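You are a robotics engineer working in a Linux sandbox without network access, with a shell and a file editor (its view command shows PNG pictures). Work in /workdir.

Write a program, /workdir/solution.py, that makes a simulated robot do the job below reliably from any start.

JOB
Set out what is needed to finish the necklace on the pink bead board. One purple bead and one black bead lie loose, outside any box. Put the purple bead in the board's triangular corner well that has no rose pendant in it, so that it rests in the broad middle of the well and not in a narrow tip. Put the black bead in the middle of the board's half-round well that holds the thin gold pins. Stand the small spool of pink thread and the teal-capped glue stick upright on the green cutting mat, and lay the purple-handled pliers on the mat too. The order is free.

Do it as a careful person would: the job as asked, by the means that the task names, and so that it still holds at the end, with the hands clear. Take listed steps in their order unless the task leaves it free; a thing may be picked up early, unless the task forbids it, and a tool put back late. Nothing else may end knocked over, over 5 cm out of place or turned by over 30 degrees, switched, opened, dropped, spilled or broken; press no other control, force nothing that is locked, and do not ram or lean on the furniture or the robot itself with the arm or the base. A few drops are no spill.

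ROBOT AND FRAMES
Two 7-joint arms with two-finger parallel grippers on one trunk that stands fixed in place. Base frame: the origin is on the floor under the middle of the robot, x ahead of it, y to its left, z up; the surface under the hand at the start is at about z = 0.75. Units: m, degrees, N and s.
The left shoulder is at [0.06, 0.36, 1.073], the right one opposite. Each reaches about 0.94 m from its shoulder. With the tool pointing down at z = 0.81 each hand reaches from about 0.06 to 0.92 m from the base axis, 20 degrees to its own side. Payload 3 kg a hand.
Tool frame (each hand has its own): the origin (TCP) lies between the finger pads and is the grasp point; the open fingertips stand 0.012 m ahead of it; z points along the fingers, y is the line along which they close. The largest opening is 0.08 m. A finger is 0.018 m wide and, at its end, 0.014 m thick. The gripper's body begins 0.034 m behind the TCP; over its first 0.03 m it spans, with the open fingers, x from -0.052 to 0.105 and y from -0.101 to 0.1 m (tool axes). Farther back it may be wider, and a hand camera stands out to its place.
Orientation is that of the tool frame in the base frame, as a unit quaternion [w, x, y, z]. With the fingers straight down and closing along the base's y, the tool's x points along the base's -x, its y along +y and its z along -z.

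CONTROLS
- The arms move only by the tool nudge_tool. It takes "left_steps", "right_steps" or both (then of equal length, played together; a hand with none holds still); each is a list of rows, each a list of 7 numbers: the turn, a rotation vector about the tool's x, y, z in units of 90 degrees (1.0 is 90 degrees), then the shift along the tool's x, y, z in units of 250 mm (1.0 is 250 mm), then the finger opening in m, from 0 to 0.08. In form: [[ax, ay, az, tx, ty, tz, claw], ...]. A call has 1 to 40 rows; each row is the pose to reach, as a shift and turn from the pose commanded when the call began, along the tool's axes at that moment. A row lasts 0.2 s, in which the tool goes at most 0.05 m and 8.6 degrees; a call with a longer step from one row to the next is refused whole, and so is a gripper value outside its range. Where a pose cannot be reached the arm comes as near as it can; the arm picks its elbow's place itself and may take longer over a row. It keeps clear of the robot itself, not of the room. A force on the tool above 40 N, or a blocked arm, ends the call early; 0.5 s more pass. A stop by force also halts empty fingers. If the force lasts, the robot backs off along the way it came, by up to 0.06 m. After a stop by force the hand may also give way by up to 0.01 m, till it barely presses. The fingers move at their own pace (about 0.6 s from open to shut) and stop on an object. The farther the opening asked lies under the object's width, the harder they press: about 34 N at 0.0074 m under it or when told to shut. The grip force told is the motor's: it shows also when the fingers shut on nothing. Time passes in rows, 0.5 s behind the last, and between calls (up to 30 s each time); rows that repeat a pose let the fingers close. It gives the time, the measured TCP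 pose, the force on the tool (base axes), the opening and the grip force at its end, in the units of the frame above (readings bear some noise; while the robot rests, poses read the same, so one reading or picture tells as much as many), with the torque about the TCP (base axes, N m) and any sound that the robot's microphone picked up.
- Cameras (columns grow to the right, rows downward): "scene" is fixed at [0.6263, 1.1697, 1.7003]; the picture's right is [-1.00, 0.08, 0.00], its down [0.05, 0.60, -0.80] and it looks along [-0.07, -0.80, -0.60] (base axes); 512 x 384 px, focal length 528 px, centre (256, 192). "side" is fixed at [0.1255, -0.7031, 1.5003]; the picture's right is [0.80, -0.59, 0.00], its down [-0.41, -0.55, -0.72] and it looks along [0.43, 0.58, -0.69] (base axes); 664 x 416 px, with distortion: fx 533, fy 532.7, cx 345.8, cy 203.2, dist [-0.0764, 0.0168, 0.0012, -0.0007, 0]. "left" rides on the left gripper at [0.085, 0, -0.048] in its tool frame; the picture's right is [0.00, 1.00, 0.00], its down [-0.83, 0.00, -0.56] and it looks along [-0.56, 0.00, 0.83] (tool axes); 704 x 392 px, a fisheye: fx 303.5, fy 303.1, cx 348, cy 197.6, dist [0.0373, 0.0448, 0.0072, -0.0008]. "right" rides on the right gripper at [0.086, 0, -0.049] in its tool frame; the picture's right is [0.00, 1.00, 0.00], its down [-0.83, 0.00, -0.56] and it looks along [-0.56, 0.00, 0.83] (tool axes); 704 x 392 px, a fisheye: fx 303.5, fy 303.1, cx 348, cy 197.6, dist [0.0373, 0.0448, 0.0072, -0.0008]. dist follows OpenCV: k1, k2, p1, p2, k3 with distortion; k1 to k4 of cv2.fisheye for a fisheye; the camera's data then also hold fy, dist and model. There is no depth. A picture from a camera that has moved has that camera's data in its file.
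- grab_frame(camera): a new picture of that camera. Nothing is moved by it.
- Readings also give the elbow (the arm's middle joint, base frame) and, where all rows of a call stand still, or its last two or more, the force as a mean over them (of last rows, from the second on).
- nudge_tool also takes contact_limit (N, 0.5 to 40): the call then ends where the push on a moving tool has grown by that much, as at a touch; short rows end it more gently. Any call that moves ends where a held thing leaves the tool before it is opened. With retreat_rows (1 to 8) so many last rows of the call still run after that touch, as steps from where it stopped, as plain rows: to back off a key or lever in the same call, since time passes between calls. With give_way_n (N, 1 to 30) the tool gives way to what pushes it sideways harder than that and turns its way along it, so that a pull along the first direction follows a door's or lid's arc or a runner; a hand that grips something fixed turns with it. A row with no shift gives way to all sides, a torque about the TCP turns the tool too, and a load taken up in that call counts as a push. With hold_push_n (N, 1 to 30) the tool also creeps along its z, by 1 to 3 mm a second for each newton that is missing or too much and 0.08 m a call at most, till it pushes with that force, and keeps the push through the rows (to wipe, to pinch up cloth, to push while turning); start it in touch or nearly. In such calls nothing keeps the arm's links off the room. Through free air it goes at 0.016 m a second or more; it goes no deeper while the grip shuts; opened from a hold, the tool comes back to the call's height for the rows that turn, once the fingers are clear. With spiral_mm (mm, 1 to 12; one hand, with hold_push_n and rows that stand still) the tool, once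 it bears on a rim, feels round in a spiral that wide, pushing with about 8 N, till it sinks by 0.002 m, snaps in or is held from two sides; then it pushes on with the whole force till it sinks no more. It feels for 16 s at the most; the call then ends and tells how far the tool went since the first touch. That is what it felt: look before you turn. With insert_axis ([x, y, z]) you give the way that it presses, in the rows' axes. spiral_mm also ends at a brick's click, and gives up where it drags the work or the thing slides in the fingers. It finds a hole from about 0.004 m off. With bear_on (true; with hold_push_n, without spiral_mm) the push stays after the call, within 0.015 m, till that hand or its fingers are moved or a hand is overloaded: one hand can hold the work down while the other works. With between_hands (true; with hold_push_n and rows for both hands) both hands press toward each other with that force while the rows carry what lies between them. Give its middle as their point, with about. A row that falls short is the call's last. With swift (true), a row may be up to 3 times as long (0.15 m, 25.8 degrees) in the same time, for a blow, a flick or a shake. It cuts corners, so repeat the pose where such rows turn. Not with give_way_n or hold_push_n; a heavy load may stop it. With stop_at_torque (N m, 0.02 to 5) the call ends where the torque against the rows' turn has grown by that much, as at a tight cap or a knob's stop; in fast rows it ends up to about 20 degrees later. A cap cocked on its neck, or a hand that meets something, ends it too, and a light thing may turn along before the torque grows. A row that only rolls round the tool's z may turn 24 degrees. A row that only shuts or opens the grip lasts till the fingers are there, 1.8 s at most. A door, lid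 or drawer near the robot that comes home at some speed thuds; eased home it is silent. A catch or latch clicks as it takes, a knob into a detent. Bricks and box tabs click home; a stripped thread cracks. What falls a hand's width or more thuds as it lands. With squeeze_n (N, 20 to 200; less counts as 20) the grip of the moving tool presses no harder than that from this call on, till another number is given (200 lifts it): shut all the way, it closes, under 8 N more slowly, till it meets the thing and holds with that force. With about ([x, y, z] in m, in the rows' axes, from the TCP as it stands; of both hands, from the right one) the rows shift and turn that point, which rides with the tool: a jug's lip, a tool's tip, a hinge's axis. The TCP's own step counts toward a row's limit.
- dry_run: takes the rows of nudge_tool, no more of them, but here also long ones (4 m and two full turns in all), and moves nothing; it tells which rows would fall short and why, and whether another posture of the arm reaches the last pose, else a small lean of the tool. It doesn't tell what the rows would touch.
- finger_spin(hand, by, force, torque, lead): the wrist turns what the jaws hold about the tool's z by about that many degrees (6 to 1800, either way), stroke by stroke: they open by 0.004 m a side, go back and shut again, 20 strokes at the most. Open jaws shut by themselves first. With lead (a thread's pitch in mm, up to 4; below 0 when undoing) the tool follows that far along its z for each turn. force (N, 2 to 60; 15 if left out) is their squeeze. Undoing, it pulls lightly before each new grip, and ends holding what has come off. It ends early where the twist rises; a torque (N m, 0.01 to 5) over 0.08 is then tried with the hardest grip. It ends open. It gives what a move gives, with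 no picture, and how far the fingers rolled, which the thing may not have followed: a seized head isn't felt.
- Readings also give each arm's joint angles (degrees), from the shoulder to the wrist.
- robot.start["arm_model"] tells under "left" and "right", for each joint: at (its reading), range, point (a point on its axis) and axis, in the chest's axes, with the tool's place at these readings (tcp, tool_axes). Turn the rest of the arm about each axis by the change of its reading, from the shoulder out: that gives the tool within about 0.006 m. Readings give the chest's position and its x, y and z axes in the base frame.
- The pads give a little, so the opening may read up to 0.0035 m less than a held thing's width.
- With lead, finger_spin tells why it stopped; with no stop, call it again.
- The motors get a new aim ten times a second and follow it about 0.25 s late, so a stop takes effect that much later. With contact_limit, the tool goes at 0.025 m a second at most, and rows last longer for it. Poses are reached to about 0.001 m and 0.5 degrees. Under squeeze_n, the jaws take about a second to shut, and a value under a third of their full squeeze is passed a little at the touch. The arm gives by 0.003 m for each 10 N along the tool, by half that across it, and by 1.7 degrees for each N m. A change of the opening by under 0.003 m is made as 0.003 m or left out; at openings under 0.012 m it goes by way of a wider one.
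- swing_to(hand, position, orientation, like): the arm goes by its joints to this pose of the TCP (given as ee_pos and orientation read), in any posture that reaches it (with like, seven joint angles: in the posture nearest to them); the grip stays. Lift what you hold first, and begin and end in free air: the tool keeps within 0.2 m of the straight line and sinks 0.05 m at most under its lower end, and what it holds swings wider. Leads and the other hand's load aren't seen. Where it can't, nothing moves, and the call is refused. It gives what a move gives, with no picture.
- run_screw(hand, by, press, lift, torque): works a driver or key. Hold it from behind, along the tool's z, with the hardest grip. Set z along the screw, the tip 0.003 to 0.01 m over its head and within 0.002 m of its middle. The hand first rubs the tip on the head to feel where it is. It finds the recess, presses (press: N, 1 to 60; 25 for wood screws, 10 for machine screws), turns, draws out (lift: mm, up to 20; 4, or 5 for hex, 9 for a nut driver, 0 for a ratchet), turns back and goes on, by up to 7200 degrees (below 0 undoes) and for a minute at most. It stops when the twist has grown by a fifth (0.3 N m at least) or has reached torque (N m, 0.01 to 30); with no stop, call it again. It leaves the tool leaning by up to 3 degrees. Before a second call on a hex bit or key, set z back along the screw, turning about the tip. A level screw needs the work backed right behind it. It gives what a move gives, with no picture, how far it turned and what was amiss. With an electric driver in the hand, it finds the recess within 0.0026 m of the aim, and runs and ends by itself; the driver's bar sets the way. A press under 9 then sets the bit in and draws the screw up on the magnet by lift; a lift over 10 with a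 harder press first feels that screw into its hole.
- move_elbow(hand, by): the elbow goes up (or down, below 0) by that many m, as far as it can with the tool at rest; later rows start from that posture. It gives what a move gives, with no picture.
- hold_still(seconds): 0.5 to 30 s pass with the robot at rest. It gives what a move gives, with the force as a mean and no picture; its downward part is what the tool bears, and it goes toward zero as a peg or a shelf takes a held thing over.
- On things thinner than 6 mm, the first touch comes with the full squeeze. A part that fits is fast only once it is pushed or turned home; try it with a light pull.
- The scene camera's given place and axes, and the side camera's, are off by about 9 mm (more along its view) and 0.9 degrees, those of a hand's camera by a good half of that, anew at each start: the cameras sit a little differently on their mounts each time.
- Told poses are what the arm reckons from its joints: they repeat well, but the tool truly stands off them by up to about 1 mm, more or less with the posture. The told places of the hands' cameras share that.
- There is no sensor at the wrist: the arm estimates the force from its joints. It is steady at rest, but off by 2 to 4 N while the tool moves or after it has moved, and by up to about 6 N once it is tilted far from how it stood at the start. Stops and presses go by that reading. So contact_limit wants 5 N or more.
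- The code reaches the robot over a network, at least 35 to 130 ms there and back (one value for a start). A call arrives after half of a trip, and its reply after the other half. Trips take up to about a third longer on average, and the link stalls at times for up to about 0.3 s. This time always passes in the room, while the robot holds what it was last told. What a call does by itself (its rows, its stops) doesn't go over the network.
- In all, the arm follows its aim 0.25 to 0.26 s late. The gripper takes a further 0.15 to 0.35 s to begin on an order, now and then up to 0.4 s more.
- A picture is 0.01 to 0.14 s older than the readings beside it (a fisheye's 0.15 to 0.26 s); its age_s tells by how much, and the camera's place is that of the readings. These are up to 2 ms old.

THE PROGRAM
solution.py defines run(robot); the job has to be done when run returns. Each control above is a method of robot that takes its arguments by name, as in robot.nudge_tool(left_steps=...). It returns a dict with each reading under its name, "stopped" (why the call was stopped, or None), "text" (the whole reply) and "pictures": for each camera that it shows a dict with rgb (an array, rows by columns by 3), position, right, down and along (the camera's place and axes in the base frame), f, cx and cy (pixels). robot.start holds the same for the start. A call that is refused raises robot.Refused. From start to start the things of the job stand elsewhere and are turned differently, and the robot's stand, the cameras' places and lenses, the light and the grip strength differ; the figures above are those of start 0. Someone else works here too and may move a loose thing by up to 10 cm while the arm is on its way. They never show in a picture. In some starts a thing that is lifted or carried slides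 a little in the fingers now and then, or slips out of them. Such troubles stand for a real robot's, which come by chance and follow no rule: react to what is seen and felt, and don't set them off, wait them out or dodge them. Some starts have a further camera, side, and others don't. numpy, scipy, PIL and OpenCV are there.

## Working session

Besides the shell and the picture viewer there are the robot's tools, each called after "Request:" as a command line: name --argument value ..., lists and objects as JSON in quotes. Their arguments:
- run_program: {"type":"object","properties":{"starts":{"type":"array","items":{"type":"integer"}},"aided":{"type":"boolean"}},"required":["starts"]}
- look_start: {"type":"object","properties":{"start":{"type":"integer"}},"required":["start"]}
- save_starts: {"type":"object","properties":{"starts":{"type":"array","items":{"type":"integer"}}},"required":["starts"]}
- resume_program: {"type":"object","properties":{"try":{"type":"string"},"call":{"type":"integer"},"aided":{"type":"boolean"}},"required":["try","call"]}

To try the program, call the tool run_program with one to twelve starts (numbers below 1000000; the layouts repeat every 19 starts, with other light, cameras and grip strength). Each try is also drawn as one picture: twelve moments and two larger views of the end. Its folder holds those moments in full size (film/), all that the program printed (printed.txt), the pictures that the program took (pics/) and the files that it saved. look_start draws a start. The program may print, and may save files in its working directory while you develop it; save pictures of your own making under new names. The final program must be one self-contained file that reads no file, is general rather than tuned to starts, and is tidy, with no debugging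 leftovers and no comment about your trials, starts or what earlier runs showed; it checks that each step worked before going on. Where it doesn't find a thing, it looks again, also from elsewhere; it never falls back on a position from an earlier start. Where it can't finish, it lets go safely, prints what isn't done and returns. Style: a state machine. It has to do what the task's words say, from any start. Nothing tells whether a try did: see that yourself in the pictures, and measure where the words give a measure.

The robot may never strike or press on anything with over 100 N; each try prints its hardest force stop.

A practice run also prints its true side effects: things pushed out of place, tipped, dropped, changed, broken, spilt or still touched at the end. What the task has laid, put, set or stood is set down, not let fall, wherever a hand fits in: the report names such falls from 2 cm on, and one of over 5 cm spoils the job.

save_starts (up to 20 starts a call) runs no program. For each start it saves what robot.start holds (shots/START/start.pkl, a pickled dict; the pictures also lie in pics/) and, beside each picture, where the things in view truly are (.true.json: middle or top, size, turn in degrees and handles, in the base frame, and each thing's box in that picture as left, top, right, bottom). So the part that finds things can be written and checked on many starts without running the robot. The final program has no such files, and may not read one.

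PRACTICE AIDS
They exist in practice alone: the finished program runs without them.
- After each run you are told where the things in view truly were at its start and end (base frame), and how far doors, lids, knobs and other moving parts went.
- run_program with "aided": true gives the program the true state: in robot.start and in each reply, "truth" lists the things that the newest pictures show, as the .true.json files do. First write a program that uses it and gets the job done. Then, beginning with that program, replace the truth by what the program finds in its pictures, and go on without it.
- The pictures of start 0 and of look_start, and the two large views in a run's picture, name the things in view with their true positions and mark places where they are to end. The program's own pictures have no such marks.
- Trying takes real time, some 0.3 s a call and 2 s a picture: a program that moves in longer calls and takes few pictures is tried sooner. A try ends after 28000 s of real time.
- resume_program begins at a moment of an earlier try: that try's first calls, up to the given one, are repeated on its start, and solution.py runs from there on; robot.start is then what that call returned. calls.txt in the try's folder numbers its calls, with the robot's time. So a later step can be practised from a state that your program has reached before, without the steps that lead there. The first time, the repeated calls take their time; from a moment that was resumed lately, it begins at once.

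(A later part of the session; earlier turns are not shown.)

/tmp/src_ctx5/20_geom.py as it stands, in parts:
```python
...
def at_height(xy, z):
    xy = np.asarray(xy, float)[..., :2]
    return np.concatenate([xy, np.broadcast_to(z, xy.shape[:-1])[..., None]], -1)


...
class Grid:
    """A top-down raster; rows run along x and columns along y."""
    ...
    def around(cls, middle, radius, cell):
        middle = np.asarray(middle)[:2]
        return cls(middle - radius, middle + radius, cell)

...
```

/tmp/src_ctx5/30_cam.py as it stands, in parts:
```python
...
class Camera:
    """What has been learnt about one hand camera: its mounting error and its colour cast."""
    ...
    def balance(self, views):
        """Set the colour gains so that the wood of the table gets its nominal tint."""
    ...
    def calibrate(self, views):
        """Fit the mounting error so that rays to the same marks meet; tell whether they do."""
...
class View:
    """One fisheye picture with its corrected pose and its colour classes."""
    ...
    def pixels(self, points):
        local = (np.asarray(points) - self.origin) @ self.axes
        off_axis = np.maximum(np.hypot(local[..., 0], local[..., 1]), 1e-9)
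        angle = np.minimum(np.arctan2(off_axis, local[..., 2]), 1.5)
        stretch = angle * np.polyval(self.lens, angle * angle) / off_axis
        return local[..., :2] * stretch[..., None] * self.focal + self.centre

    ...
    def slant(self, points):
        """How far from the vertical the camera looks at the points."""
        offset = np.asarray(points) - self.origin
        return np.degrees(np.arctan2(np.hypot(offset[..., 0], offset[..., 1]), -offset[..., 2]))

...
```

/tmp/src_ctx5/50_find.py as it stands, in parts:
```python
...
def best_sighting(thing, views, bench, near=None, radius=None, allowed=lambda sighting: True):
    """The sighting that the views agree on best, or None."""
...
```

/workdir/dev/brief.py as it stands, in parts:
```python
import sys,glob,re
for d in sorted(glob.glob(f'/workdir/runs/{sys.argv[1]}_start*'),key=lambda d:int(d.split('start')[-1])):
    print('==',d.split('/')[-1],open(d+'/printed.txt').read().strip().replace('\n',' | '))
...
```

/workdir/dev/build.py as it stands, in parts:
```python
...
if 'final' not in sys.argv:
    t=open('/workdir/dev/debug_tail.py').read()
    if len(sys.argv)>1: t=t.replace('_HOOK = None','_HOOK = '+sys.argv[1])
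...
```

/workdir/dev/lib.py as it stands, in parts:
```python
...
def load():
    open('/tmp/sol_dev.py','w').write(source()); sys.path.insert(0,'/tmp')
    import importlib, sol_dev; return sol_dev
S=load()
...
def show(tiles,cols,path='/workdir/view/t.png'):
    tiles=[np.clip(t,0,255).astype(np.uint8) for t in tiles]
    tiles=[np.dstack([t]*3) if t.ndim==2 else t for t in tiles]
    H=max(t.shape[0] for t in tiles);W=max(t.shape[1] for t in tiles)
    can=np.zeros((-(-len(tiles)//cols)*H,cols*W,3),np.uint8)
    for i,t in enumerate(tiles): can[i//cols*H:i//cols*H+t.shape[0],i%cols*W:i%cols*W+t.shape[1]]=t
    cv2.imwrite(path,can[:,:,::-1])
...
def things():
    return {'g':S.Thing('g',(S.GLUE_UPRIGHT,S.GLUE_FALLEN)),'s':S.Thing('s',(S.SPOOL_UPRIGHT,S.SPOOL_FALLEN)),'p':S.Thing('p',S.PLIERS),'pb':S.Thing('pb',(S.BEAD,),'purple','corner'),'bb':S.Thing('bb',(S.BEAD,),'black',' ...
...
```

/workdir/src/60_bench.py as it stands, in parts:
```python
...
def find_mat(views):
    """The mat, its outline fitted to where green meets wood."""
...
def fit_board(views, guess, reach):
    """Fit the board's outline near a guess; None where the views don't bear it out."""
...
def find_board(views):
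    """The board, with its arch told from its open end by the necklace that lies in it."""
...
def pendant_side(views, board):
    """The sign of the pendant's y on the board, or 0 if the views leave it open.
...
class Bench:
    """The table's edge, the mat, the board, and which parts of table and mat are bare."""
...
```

Request:
run_program --starts '[1000,1001,1002,1003,1004,1005]'

```text
start 1000: the program ran to its end; ended at 336 s after 179 calls; force stops 0; side effects: none; picture: runs/018_start1000/film.png
truly, at the start (base frame, m): 8 mm purple pearl bead middle [0.391, 0.072, 0.754], turned 29.0 degrees; bead board corner well top [0.694, -0.042, 0.755], turned -90.0 degrees; 8 mm black pearl bead middle [0.409, -0.153, 0.754], turned -157.0 degrees; bead board pin well top [0.763, 0.042, 0.755], turned -90.0 degrees; thread spool middle [0.493, 0.142, 0.771], turned -153.0 degrees; cutting mat middle [0.818, 0.05, 0.751], turned -90.0 degrees; glue stick middle [0.51, 0.25, 0.79], turned -90.0 degrees; pliers middle [0.685, -0.396, 0.758], turned -163.0 degrees; glue stick cap middle [0.51, 0.25, 0.831], turned -90.0 degrees; rose pendant middle [0.68, 0.115, 0.769], turned -90.0 degrees; beading line spool middle [0.771, 0.266, 0.773], turned -90.0 degrees; 4 mm silver ring lid middle [0.819, 0.223, 0.767], turned to -0.0 degrees (shut 0.0, open 105.0); 4 mm gold ring lid middle [0.819, 0.191, 0.767], turned to -0.0 degrees (shut 0.0, open 105.0); bead organiser lid middle [0.86, -0.217, 0.777], turned to -0.0 degrees (shut 0.0, open 110.0); bead organiser box middle [0.86, -0.218, 0.764], turned -89.0 degrees; 5 mm silver ring lid middle [0.84, 0.224, 0.767], turned to -0.0 degrees (shut 0.0, open 105.0)
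truly, at the end (base frame, m): bead board corner well top [0.694, -0.042, 0.755], turned -90.0 degrees; bead board pin well top [0.763, 0.043, 0.755], turned -90.0 degrees; thread spool middle [0.631, 0.19, 0.774], turned -152.0 degrees; cutting mat middle [0.818, 0.05, 0.751], turned -90.0 degrees; glue stick middle [0.629, 0.318, 0.793], turned -91.0 degrees; pliers middle [0.669, -0.154, 0.761], turned 120.0 degrees; glue stick cap middle [0.629, 0.318, 0.834], turned -91.0 degrees; microfibre cloth middle [0.708, 0.583, 0.753], its own corners [[0.603, 0.681, 0.754], [0.608, 0.484, 0.753], [0.806, 0.488, 0.753], [0.802, 0.685, 0.754]], 100% lying open; teaspoon middle [0.69, -0.55, 0.757], turned -5.0 degrees
truly, parts that move: 4 mm silver ring lid turns from 0 (shut) to 105 (open) degrees: -0 at the start, -0 to -0 on the way, -0 at the end; 4 mm gold ring lid turns from 0 (shut) to 105 (open) degrees: -0 at the start, -0 to -0 on the way, -0 at the end; bead organiser lid turns from 0 (shut) to 110 (open) degrees: -0 at the start, -0 to -0 on the way, -0 at the end; 5 mm silver ring lid turns from 0 (shut) to 105 (open) degrees: -0 at the start, -0 to -0 on the way, -0 at the end; 5 mm gold ring lid turns from 0 (shut) to 105 (open) degrees: -0 at the start, -0 to -0 on the way, -0 at the end; 6 mm gold ring lid turns from 0 (shut) to 105 (open) degrees: -0 at the start, -0 to -0 on the way, -0 at the end; 6 mm silver ring lid turns from 0 (shut) to 105 (open) degrees: -0 at the start, -0 to -0 on the way, -0 at the end

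start 1001: the program ran to its end; ended at 316 s after 176 calls; force stops 0; side effects: none; picture: runs/018_start1001/film.png
truly, at the start (base frame, m): 8 mm purple pearl bead middle [0.374, -0.058, 0.754], turned -9.0 degrees; bead board corner well top [0.644, -0.092, 0.755], turned -90.0 degrees; 8 mm black pearl bead middle [0.539, -0.363, 0.754], turned 0.0 degrees; bead board pin well top [0.713, -0.007, 0.755], turned -90.0 degrees; thread spool middle [0.416, -0.14, 0.771], turned 79.0 degrees; cutting mat middle [0.768, 0.0, 0.751], turned -90.0 degrees; glue stick middle [0.46, 0.2, 0.79], turned -90.0 degrees; pliers middle [0.341, -0.529, 0.758], turned 35.0 degrees; glue stick cap middle [0.46, 0.2, 0.831], turned -90.0 degrees; rose pendant middle [0.63, 0.066, 0.769], turned -90.0 degrees; beading line spool middle [0.721, 0.216, 0.773], turned -90.0 degrees; bead design board middle [0.766, -0.007, 0.759], turned -90.0 degrees; 4 mm gold ring lid middle [0.769, 0.141, 0.767], turned to -0.0 degrees (shut 0.0, open 105.0); 4 mm silver ring lid middle [0.769, 0.173, 0.767], turned to -0.0 degrees (shut 0.0, open 105.0); 5 mm gold ring lid middle [0.79, 0.14, 0.767], turned to -0.0 degrees (shut 0.0, open 105.0); tray of white pearls middle [0.793, -0.025, 0.761], turned -99.0 degrees
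truly, at the end (base frame, m): bead board corner well top [0.644, -0.092, 0.755], turned -90.0 degrees; bead board pin well top [0.713, -0.007, 0.755], turned -90.0 degrees; thread spool middle [0.57, 0.029, 0.774], turned 78.0 degrees; cutting mat middle [0.768, 0.0, 0.751], turned -90.0 degrees; glue stick middle [0.58, 0.22, 0.793], turned -90.0 degrees; pliers middle [0.654, -0.228, 0.761], turned 30.0 degrees; microfibre cloth middle [0.658, 0.533, 0.753], its own corners [[0.553, 0.631, 0.754], [0.557, 0.434, 0.753], [0.756, 0.438, 0.753], [0.751, 0.635, 0.754]], 100% lying open; teaspoon middle [0.64, -0.6, 0.757], turned -5.0 degrees; gift box middle [0.64, 0.7, 0.764], turned -84.0 degrees; ruler middle [0.7, -0.53, 0.751], turned 2.0 degrees; glue stick cap middle [0.58, 0.22, 0.834], turned -90.0 degrees
truly, parts that move: 4 mm gold ring lid turns from 0 (shut) to 105 (open) degrees: -0 at the start, -0 to -0 on the way, -0 at the end; 4 mm silver ring lid turns from 0 (shut) to 105 (open) degrees: -0 at the start, -0 to -0 on the way, -0 at the end; 5 mm gold ring lid turns from 0 (shut) to 105 (open) degrees: -0 at the start, -0 to -0 on the way, -0 at the end; bead organiser lid turns from 0 (shut) to 110 (open) degrees: -0 at the start, -0 to -0 on the way, -0 at the end; 6 mm gold ring lid turns from 0 (shut) to 105 (open) degrees: -0 at the start, -0 to -0 on the way, -0 at the end; 5 mm silver ring lid turns from 0 (shut) to 105 (open) degrees: -0 at the start, -0 to -0 on the way, -0 at the end; 6 mm silver ring lid turns from 0 (shut) to 105 (open) degrees: -0 at the start, -0 to -0 on the way, -0 at the end; 7 mm silver ring lid turns from 0 (shut) to 105 (open) degrees: -0 at the start, -0 to -0 on the way, -0 at the end

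start 1002: the program ran to its end; ended at 367 s after 195 calls; force stops 0; side effects: none; picture: runs/018_start1002/film.png
truly, at the start (base frame, m): 8 mm purple pearl bead middle [0.544, -0.285, 0.754], turned 105.0 degrees; bead board corner well top [0.744, -0.092, 0.755], turned -90.0 degrees; 8 mm black pearl bead middle [0.456, -0.183, 0.754], turned 88.0 degrees; bead board pin well top [0.813, -0.008, 0.755], turned -90.0 degrees; thread spool middle [0.52, -0.025, 0.771], turned 7.0 degrees; cutting mat middle [0.868, 0.0, 0.751], turned -90.0 degrees; glue stick middle [0.56, 0.2, 0.79], turned -90.0 degrees; pliers middle [0.425, -0.342, 0.758], turned -89.0 degrees; glue stick cap middle [0.56, 0.2, 0.831], turned -90.0 degrees; rose pendant middle [0.73, 0.065, 0.769], turned -90.0 degrees; beading line spool middle [0.821, 0.216, 0.773], turned -90.0 degrees; 4 mm silver ring lid middle [0.869, 0.173, 0.767], turned to -0.0 degrees (shut 0.0, open 105.0); 4 mm gold ring lid middle [0.869, 0.141, 0.767], turned to -0.0 degrees (shut 0.0, open 105.0); 5 mm gold ring lid middle [0.89, 0.14, 0.767], turned to -0.0 degrees (shut 0.0, open 105.0); 6 mm silver ring lid middle [0.909, 0.174, 0.767], turned to -0.0 degrees (shut 0.0, open 105.0); bangle stand middle [0.899, 0.318, 0.808], turned -90.0 degrees
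truly, at the end (base frame, m): bead board corner well top [0.744, -0.092, 0.755], turned -90.0 degrees; bead board pin well top [0.813, -0.008, 0.755], turned -90.0 degrees; thread spool middle [0.671, 0.031, 0.774], turned 6.0 degrees; cutting mat middle [0.868, 0.0, 0.751], turned -90.0 degrees; glue stick middle [0.681, 0.199, 0.793], turned -90.0 degrees; pliers middle [0.755, -0.228, 0.761], turned 29.0 degrees
truly, parts that move: 4 mm silver ring lid turns from 0 (shut) to 105 (open) degrees: -0 at the start, -0 to -0 on the way, -0 at the end; 4 mm gold ring lid turns from 0 (shut) to 105 (open) degrees: -0 at the start, -0 to -0 on the way, -0 at the end; 5 mm gold ring lid turns from 0 (shut) to 105 (open) degrees: -0 at the start, -0 to -0 on the way, -0 at the end; 6 mm silver ring lid turns from 0 (shut) to 105 (open) degrees: -0 at the start, -0 to -0 on the way, -0 at the end; bead organiser lid turns from 0 (shut) to 110 (open) degrees: -0 at the start, -0 to -0 on the way, -0 at the end; 5 mm silver ring lid turns from 0 (shut) to 105 (open) degrees: -0 at the start, -0 to -0 on the way, -0 at the end; 6 mm gold ring lid turns from 0 (shut) to 105 (open) degrees: -0 at the start, -0 to -0 on the way, -0 at the end

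start 1003: the program ran to its end; ended at 352 s after 183 calls; force stops 0; side effects: none; picture: runs/018_start1003/film.png
truly, at the start (base frame, m): 8 mm purple pearl bead middle [0.455, -0.158, 0.754], turned -34.0 degrees; bead board corner well top [0.744, 0.008, 0.755], turned -90.0 degrees; 8 mm black pearl bead middle [0.441, -0.058, 0.754], turned 77.0 degrees; bead board pin well top [0.813, 0.092, 0.755], turned -90.0 degrees; thread spool middle [0.508, 0.103, 0.771], turned -32.0 degrees; cutting mat middle [0.868, 0.1, 0.751], turned -90.0 degrees; glue stick middle [0.56, 0.3, 0.79], turned -90.0 degrees; pliers middle [0.546, -0.305, 0.758], turned -53.0 degrees; glue stick cap middle [0.56, 0.3, 0.831], turned -90.0 degrees; rose pendant middle [0.73, 0.165, 0.769], turned -90.0 degrees; beading line spool middle [0.821, 0.316, 0.773], turned -90.0 degrees; bead organiser lid middle [0.91, -0.167, 0.777], turned to -0.0 degrees (shut 0.0, open 110.0); ruler middle [0.8, -0.43, 0.751], turned 2.0 degrees; bead organiser box middle [0.91, -0.168, 0.764], turned -89.0 degrees; 4 mm silver ring lid middle [0.869, 0.273, 0.767], turned to -0.0 degrees (shut 0.0, open 105.0); 4 mm gold ring lid middle [0.869, 0.241, 0.767], turned to -0.0 degrees (shut 0.0, open 105.0)
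truly, at the end (base frame, m): bead board corner well top [0.744, 0.008, 0.755], turned -90.0 degrees; bead board pin well top [0.813, 0.093, 0.755], turned -90.0 degrees; thread spool middle [0.67, 0.17, 0.774], turned -32.0 degrees; cutting mat middle [0.868, 0.1, 0.751], turned -90.0 degrees; glue stick middle [0.682, 0.33, 0.793], turned -90.0 degrees; pliers middle [0.728, -0.129, 0.761], turned -46.0 degrees; glue stick cap middle [0.682, 0.33, 0.834], turned -90.0 degrees
truly, parts that move: bead organiser lid turns from 0 (shut) to 110 (open) degrees: -0 at the start, -0 to -0 on the way, -0 at the end; 4 mm silver ring lid turns from 0 (shut) to 105 (open) degrees: -0 at the start, -0 to -0 on the way, -0 at the end; 4 mm gold ring lid turns from 0 (shut) to 105 (open) degrees: -0 at the start, -0 to -0 on the way, -0 at the end; kitchen scale tare button slides from 0 (shut) to 2 (open) mm: -0 at the start, -0 to -0 on the way, -0 at the end; 5 mm gold ring lid turns from 0 (shut) to 105 (open) degrees: -0 at the start, -0 to -0 on the way, -0 at the end; 5 mm silver ring lid turns from 0 (shut) to 105 (open) degrees: -0 at the start, -0 to -0 on the way, -0 at the end; 6 mm silver ring lid turns from 0 (shut) to 105 (open) degrees: -0 at the start, -0 to -0 on the way, -0 at the end

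start 1004: the program ran to its end; ended at 358 s after 188 calls; force stops 0; side effects: none; picture: runs/018_start1004/film.png
truly, at the start (base frame, m): 8 mm purple pearl bead middle [0.404, -0.059, 0.754], turned -150.0 degrees; bead board corner well top [0.694, 0.008, 0.755], turned -90.0 degrees; 8 mm black pearl bead middle [0.384, -0.259, 0.754], turned 43.0 degrees; bead board pin well top [0.763, 0.093, 0.755], turned -90.0 degrees; thread spool middle [0.432, 0.012, 0.771], turned -165.0 degrees; cutting mat middle [0.818, 0.1, 0.751], turned -90.0 degrees; glue stick middle [0.51, 0.3, 0.79], turned -90.0 degrees; pliers middle [0.584, -0.28, 0.758], turned -147.0 degrees; glue stick cap middle [0.51, 0.3, 0.831], turned -90.0 degrees; rose pendant middle [0.68, 0.166, 0.769], turned -90.0 degrees; beading line spool middle [0.771, 0.316, 0.773], turned -90.0 degrees; 4 mm gold ring lid middle [0.819, 0.241, 0.767], turned to -0.0 degrees (shut 0.0, open 105.0); 4 mm silver ring lid middle [0.819, 0.273, 0.767], turned to -0.0 degrees (shut 0.0, open 105.0); 5 mm gold ring lid middle [0.84, 0.24, 0.767], turned to -0.0 degrees (shut 0.0, open 105.0); 5 mm silver ring lid middle [0.839, 0.274, 0.767], turned to -0.0 degrees (shut 0.0, open 105.0); bead design board middle [0.816, 0.093, 0.759], turned -90.0 degrees
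truly, at the end (base frame, m): bead board corner well top [0.694, 0.008, 0.755], turned -90.0 degrees; bead board pin well top [0.763, 0.093, 0.755], turned -90.0 degrees; thread spool middle [0.62, 0.131, 0.774], turned -162.0 degrees; cutting mat middle [0.818, 0.1, 0.751], turned -90.0 degrees; glue stick middle [0.63, 0.331, 0.793], turned -90.0 degrees; pliers middle [0.68, -0.11, 0.761], turned 135.0 degrees; glue stick cap middle [0.63, 0.331, 0.834], turned -90.0 degrees; kitchen scale tare button middle [0.659, -0.746, 0.769], slid to -0.0 (shut 0.0, open 0.002); teaspoon middle [0.69, -0.5, 0.757], turned -5.0 degrees; microfibre cloth middle [0.708, 0.633, 0.753], its own corners [[0.603, 0.731, 0.754], [0.607, 0.534, 0.753], [0.806, 0.538, 0.753], [0.801, 0.735, 0.754]], 100% lying open
truly, parts that move: 4 mm gold ring lid turns from 0 (shut) to 105 (open) degrees: -0 at the start, -0 to -0 on the way, -0 at the end; 4 mm silver ring lid turns from 0 (shut) to 105 (open) degrees: -0 at the start, -0 to -0 on the way, -0 at the end; 5 mm gold ring lid turns from 0 (shut) to 105 (open) degrees: -0 at the start, -0 to -0 on the way, -0 at the end; 5 mm silver ring lid turns from 0 (shut) to 105 (open) degrees: -0 at the start, -0 to -0 on the way, -0 at the end; bead organiser lid turns from 0 (shut) to 110 (open) degrees: -0 at the start, -0 to -0 on the way, -0 at the end; kitchen scale tare button slides from 0 (shut) to 2 (open) mm: -0 at the start, -0 to -0 on the way, -0 at the end; 6 mm gold ring lid turns from 0 (shut) to 105 (open) degrees: -0 at the start, -0 to -0 on the way, -0 at the end; 6 mm silver ring lid turns from 0 (shut) to 105 (open) degrees: -0 at the start, -0 to -0 on the way, -0 at the end

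start 1005: the program ran to its end; ended at 325 s after 175 calls; force stops 0; side effects: none; picture: runs/018_start1005/film.png
truly, at the start (base frame, m): 8 mm purple pearl bead middle [0.449, -0.13, 0.754], turned -51.0 degrees; bead board corner well top [0.694, -0.042, 0.755], turned -90.0 degrees; 8 mm black pearl bead middle [0.4, -0.242, 0.754], turned -142.0 degrees; bead board pin well top [0.763, 0.042, 0.755], turned -90.0 degrees; thread spool middle [0.42, 0.096, 0.771], turned 135.0 degrees; cutting mat middle [0.818, 0.05, 0.751], turned -90.0 degrees; glue stick middle [0.51, 0.25, 0.79], turned -90.0 degrees; pliers middle [0.503, -0.464, 0.758], turned -20.0 degrees; glue stick cap middle [0.51, 0.25, 0.831], turned -90.0 degrees; rose pendant middle [0.68, 0.115, 0.769], turned -90.0 degrees; bead organiser lid middle [0.86, -0.217, 0.777], turned to -0.0 degrees (shut 0.0, open 110.0); beading line spool middle [0.771, 0.266, 0.773], turned -90.0 degrees; bead organiser box middle [0.86, -0.218, 0.764], turned -89.0 degrees; bead design board middle [0.816, 0.043, 0.759], turned -90.0 degrees; 4 mm gold ring lid middle [0.819, 0.191, 0.767], turned to -0.0 degrees (shut 0.0, open 105.0); 4 mm silver ring lid middle [0.819, 0.223, 0.767], turned to -0.0 degrees (shut 0.0, open 105.0)
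truly, at the end (base frame, m): bead board corner well top [0.694, -0.042, 0.755], turned -90.0 degrees; bead board pin well top [0.763, 0.042, 0.755], turned -90.0 degrees; thread spool middle [0.62, 0.08, 0.774], turned 135.0 degrees; cutting mat middle [0.818, 0.05, 0.751], turned -90.0 degrees; glue stick middle [0.631, 0.229, 0.793], turned -90.0 degrees; pliers middle [0.704, -0.179, 0.761], turned 30.0 degrees; teaspoon middle [0.69, -0.55, 0.757], turned -5.0 degrees; microfibre cloth middle [0.708, 0.583, 0.753], its own corners [[0.603, 0.681, 0.754], [0.608, 0.484, 0.753], [0.806, 0.488, 0.753], [0.802, 0.685, 0.754]], 100% lying open
truly, parts that move: bead organiser lid turns from 0 (shut) to 110 (open) degrees: -0 at the start, -0 to -0 on the way, -0 at the end; 4 mm gold ring lid turns from 0 (shut) to 105 (open) degrees: -0 at the start, -0 to -0 on the way, -0 at the end; 4 mm silver ring lid turns from 0 (shut) to 105 (open) degrees: -0 at the start, -0 to -0 on the way, -0 at the end; 5 mm gold ring lid turns from 0 (shut) to 105 (open) degrees: -0 at the start, -0 to -0 on the way, -0 at the end; 6 mm gold ring lid turns from 0 (shut) to 105 (open) degrees: -0 at the start, -0 to -0 on the way, -0 at the end; 5 mm silver ring lid turns from 0 (shut) to 105 (open) degrees: -0 at the start, -0 to -0 on the way, -0 at the end; 6 mm silver ring lid turns from 0 (shut) to 105 (open) degrees: -0 at the start, -0 to -0 on the way, -0 at the end; kitchen scale tare button slides from 0 (shut) to 2 (open) mm: -0 at the start, -0 to -0 on the way, -0 at the end
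```

```bash
cd /workdir && for d in runs/018_*; do echo "$d: printed=[$(cat $d/printed.txt)] pics=$(ls $d/pics | wc -l)"; done; ls runs/018_start1000/pics | tail -30; cat dev/lib.py
```

```text
runs/018_start1000: printed=[] pics=110
runs/018_start1001: printed=[] pics=110
runs/018_start1002: printed=[] pics=120
runs/018_start1003: printed=[] pics=110
runs/018_start1004: printed=[] pics=110
runs/018_start1005: printed=[] pics=110
162_right.json
162_right.png
164_right.json
164_right.png
167_right.json
167_right.png
185_right.json
185_right.png
187_right.json
187_right.png
189_right.json
189_right.png
191_right.json
191_right.png
193_right.json
193_right.png
195_right.json
195_right.png
199_left.json
199_left.png
201_left.json
201_left.png
204_right.json
204_right.png
207_right.json
207_right.png
210_left.json
210_left.png
212_left.json
212_left.png
import glob,pickle,os,sys,types,json
import numpy as np, cv2
def source(): return ''.join(open(f).read() for f in sorted(glob.glob('/workdir/src/*.py')))
def load():
    open('/tmp/sol_dev.py','w').write(source()); sys.path.insert(0,'/tmp')
    import importlib, sol_dev; return sol_dev
S=load()
def survey(s,cal=True):
    d=f'/workdir/runs/005_start{s}'; cams={h:S.Camera() for h in('left','right')}; V={}
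    for f in sorted(glob.glob(d+'/*.pkl')):
        n=os.path.basename(f)[:-4]
        if n in('truth','cal'): continue
        r=pickle.load(open(f,'rb')); (h,p),=r['pictures'].items()
        V[n]=S.View(p,cams[h]); V[n].truth={t['name']:t for t in r['truth']}
    for h in cams: cams[h].balance([V[f'c{h}{i}'] for i in range(6)])
    if cal:
        c=pickle.load(open(d+'/cal.pkl','rb'))
        for h in cams: cams[h].error=c[h]
    return V,cams,pickle.load(open(d+'/truth.pkl','rb'))
def show(tiles,cols,path='/workdir/view/t.png'):
    tiles=[np.clip(t,0,255).astype(np.uint8) for t in tiles]
    tiles=[np.dstack([t]*3) if t.ndim==2 else t for t in tiles]
    H=max(t.shape[0] for t in tiles);W=max(t.shape[1] for t in tiles)
    can=np.zeros((-(-len(tiles)//cols)*H,cols*W,3),np.uint8)
    for i,t in enumerate(tiles): can[i//cols*H:i//cols*H+t.shape[0],i%cols*W:i%cols*W+t.shape[1]]=t
    cv2.imwrite(path,can[:,:,::-1])
def replay(d):
    """bench and a view loader for a run folder"""
    d='/workdir/runs/'+d; B=pickle.load(open(d+'/bench.pkl','rb')); cams={}
    for h,(e,g) in B['cams'].items(): cams[h]=S.Camera(); cams[h].error=e; cams[h].gain=g
    b=S.Bench(B['edge'],S.Plate(*B['mat']),S.Plate(*B['board']),B['pendant']); b.bare=np.unpackbits(B['bare'])[:b.bare.size].reshape(b.bare.shape)>0
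    def view(n):
        h,p,T,w=pickle.load(open(f'{d}/v{n:03d}.pkl','rb')); p['rgb']=cv2.imdecode(p['rgb'],1); v=S.View(p,cams[h]); v.truth={t['name']:t for t in T or []}; return v
    return b,view
def pics_of(d,state):
    """picture numbers for each visit of a state"""
    out=[];on=False
    for l in open(f'/workdir/runs/{d}/log.txt'):
        if l[0]!=' ':
            on=l.startswith(state)
            if on: out.append([])
        elif on and ' picture ' in l: out[-1].append(int(l.split()[2]))
    return out
def things():
    return {'g':S.Thing('g',(S.GLUE_UPRIGHT,S.GLUE_FALLEN)),'s':S.Thing('s',(S.SPOOL_UPRIGHT,S.SPOOL_FALLEN)),'p':S.Thing('p',S.PLIERS),'pb':S.Thing('pb',(S.BEAD,),'purple','corner'),'bb':S.Thing('bb',(S.BEAD,),'black','pins')}
def crop(v,p,r=60,k=3,name='rgb'):
    c=v.pixels(np.array(p,float)); im=v.rgb if name=='rgb' else v.layer(name)
    M=np.array([[k,0,k*(r-c[0])],[0,k,k*(r-c[1])]]); return cv2.warpAffine(im.astype(np.float32),M,(2*r*k,2*r*k),flags=cv2.INTER_CUBIC)
```

View /workdir/runs/018_start1000/film.png

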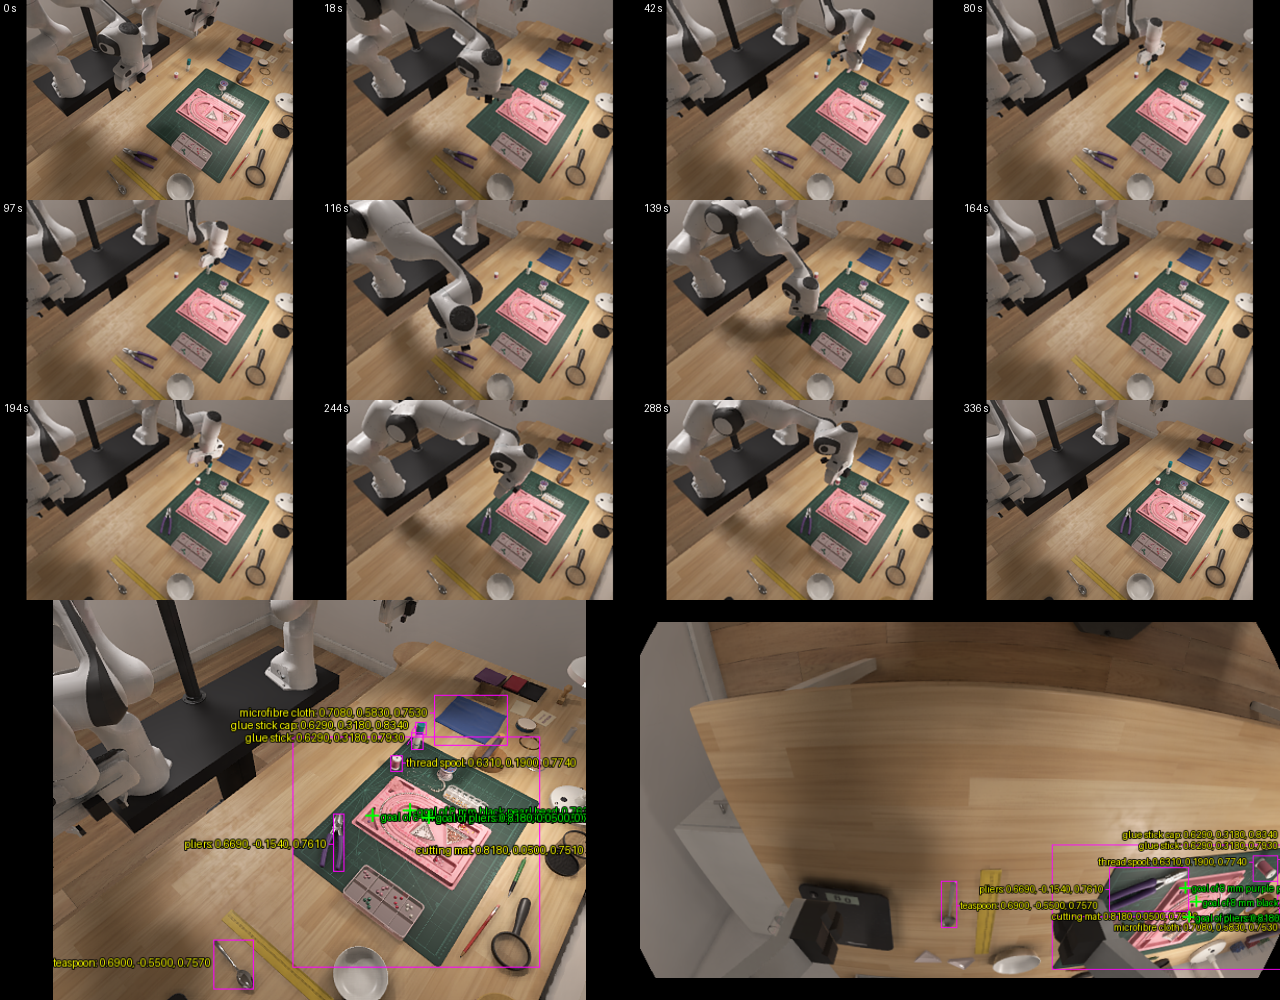

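```bash
cd /workdir && cat runs/018_start1000/pics/185_right.json | head -c 700; echo; cat > dev/wells.py <<'E'
"""Top-down crops of both wells from the last pictures of runs: wells.py <runNo>"""
import sys,glob,json,os
sys.path.insert(0,'/workdir/dev')
from lib import *
def load_view(f,cam):
    p=json.load(open(f[:-4]+'.json')); p=p.get('camera',p) if isinstance(p.get('camera'),dict) else p
    p=dict(p); p['rgb']=cv2.imread(f)[:,:,::-1].copy(); return S.View(p,cam)
tiles=[]
for d in sorted(glob.glob(f'/workdir/runs/{sys.argv[1]}_start*')):
    fs=[f for f in sorted(glob.glob(d+'/pics/*.png')) if not os.path.basename(f).startswith('000')]
    cams={h:S.Camera() for h in('left','right')}
    V=[(os.path.basename(f)[4:-4],load_view(f,cams[os.path.basename(f)[4:-4]])) for f in fs]
    sur=[]
    for h in cams:
        v=[x for n,x in V if n==h][:6]; cams[h].balance(v); cams[h].calibrate(v); sur+=v
    last=[x for _,x in V[-10:]]
    board=S.find_board(sur+[x for _,x in V[12:14]]); side=S.pendant_side([x for _,x in V[12:14]],board)
    board=S.fit_board(last[:4],board,0.01) or board
    b=S.Bench(0.2,S.find_mat(sur),board,side); T=things(); txt=os.path.basename(d)[4:]
    for key,well,vs in (('pb','corner',last[2:4]),('bb','pins',last[0:2])):
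        w=b.well(well); s=S.best_sighting(T[key],vs,b,w,0.05)
        off=None if s is None else ((s.place-w)[:2]*1000).round(1).tolist()
        txt+=f' {well} {w[:2].round(3).tolist()} off {off}'
        v=min(vs,key=lambda v:v.slant(w)); g=S.Grid.around(w,0.05,0.0004)
        px=v.pixels(S.at_height(g.points,0.759)).astype(np.float32)
        im=cv2.remap(v.rgb,px,None,cv2.INTER_CUBIC)[::-1,::-1].copy()
        c=im.shape[0]//2
        for a,e in (((c-40,c),(c-25,c)),((c+25,c),(c+40,c)),((c,c-40),(c,c-25)),((c,c+25),(c,c+40))): cv2.line(im,a,e,(0,255,0),1)
        cv2.putText(im,os.path.basename(d)[9:],(4,16),0,0.55,(255,255,0),2); tiles.append(im)
    print(txt,flush=True)
show(tiles,4)
E
python dev/wells.py 018
```

```text
{"position": [0.5989, 0.0438, 0.996], "right": [0.0059, 1.0, 0.0013], "down": [0.8266, -0.0056, 0.5627], "along": [0.5627, -0.0022, -0.8266], "f": 303.5, "cx": 348.0, "cy": 197.6, "fy": 303.1, "dist": [0.0373, 0.0448, 0.0072, -0.0008], "model": "fisheye", "age_s": 0.202}
start1000 corner [0.693, -0.043] off [2.0, -1.2] pins [0.762, 0.042] off [-2.0, -0.4]
start1001 corner [0.646, -0.093] off [-0.9, -1.2] pins [0.714, -0.008] off [-2.1, 0.1]
start1002 corner [0.743, -0.095] off [0.3, 4.8] pins [0.811, -0.009] off [-6.6, 2.2]
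start1003 corner [0.744, 0.006] off [0.2, 3.1] pins [0.813, 0.092] off [-0.7, -1.5]
start1004 corner [0.695, 0.005] off [-0.4, -2.1] pins [0.763, 0.091] off [1.5, -2.9]
start1005 corner [0.695, -0.044] off [-2.3, 0.3] pins [0.764, 0.041] off [2.2, -0.1]
```

View /workdir/view/t.png

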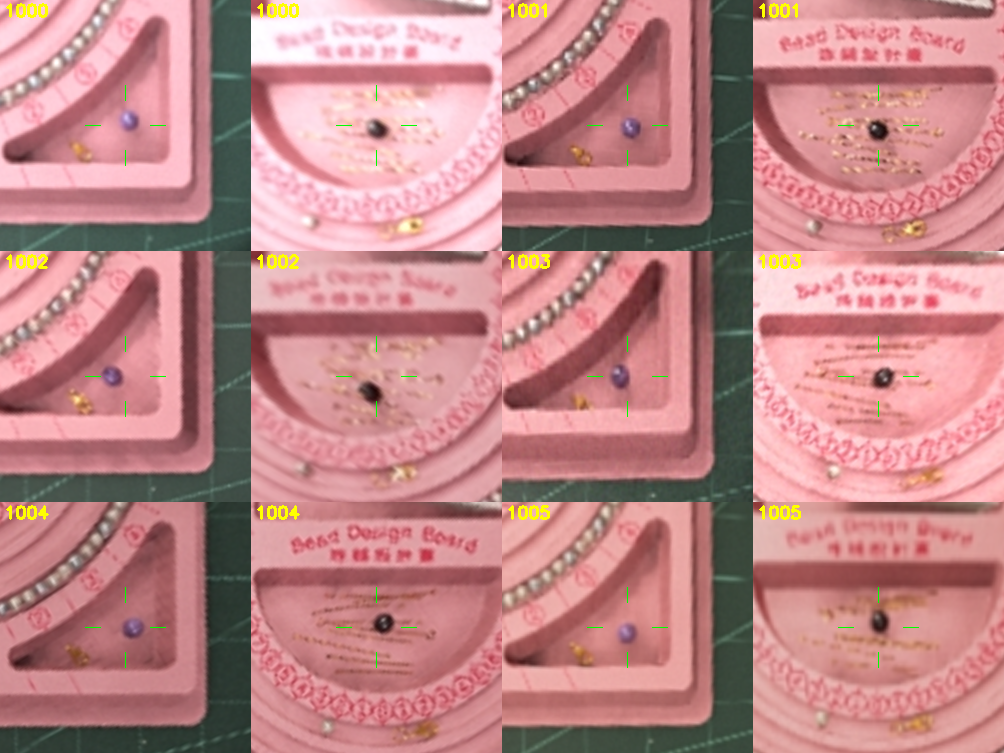

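```bash
cd /workdir && md5sum solution.py runs/018_start1000/solution.py; sed -n 1,12p runs/018_start1002/calls.txt | cut -c1-220; grep -il "left the tool" runs/018_*/calls.txt
```

```text
7c42edad34dbdb7622a8891560f84a11  solution.py
7c42edad34dbdb7622a8891560f84a11  runs/018_start1000/solution.py
1 3.2 s nudge_tool
2 5.1 s nudge_tool
3 5.2 s grab_frame
4 7.9 s nudge_tool
5 8.0 s grab_frame
6 10.3 s nudge_tool
7 10.4 s grab_frame
8 13.2 s nudge_tool
9 13.2 s grab_frame
10 17.6 s nudge_tool
11 17.6 s grab_frame
12 20.4 s nudge_tool
```

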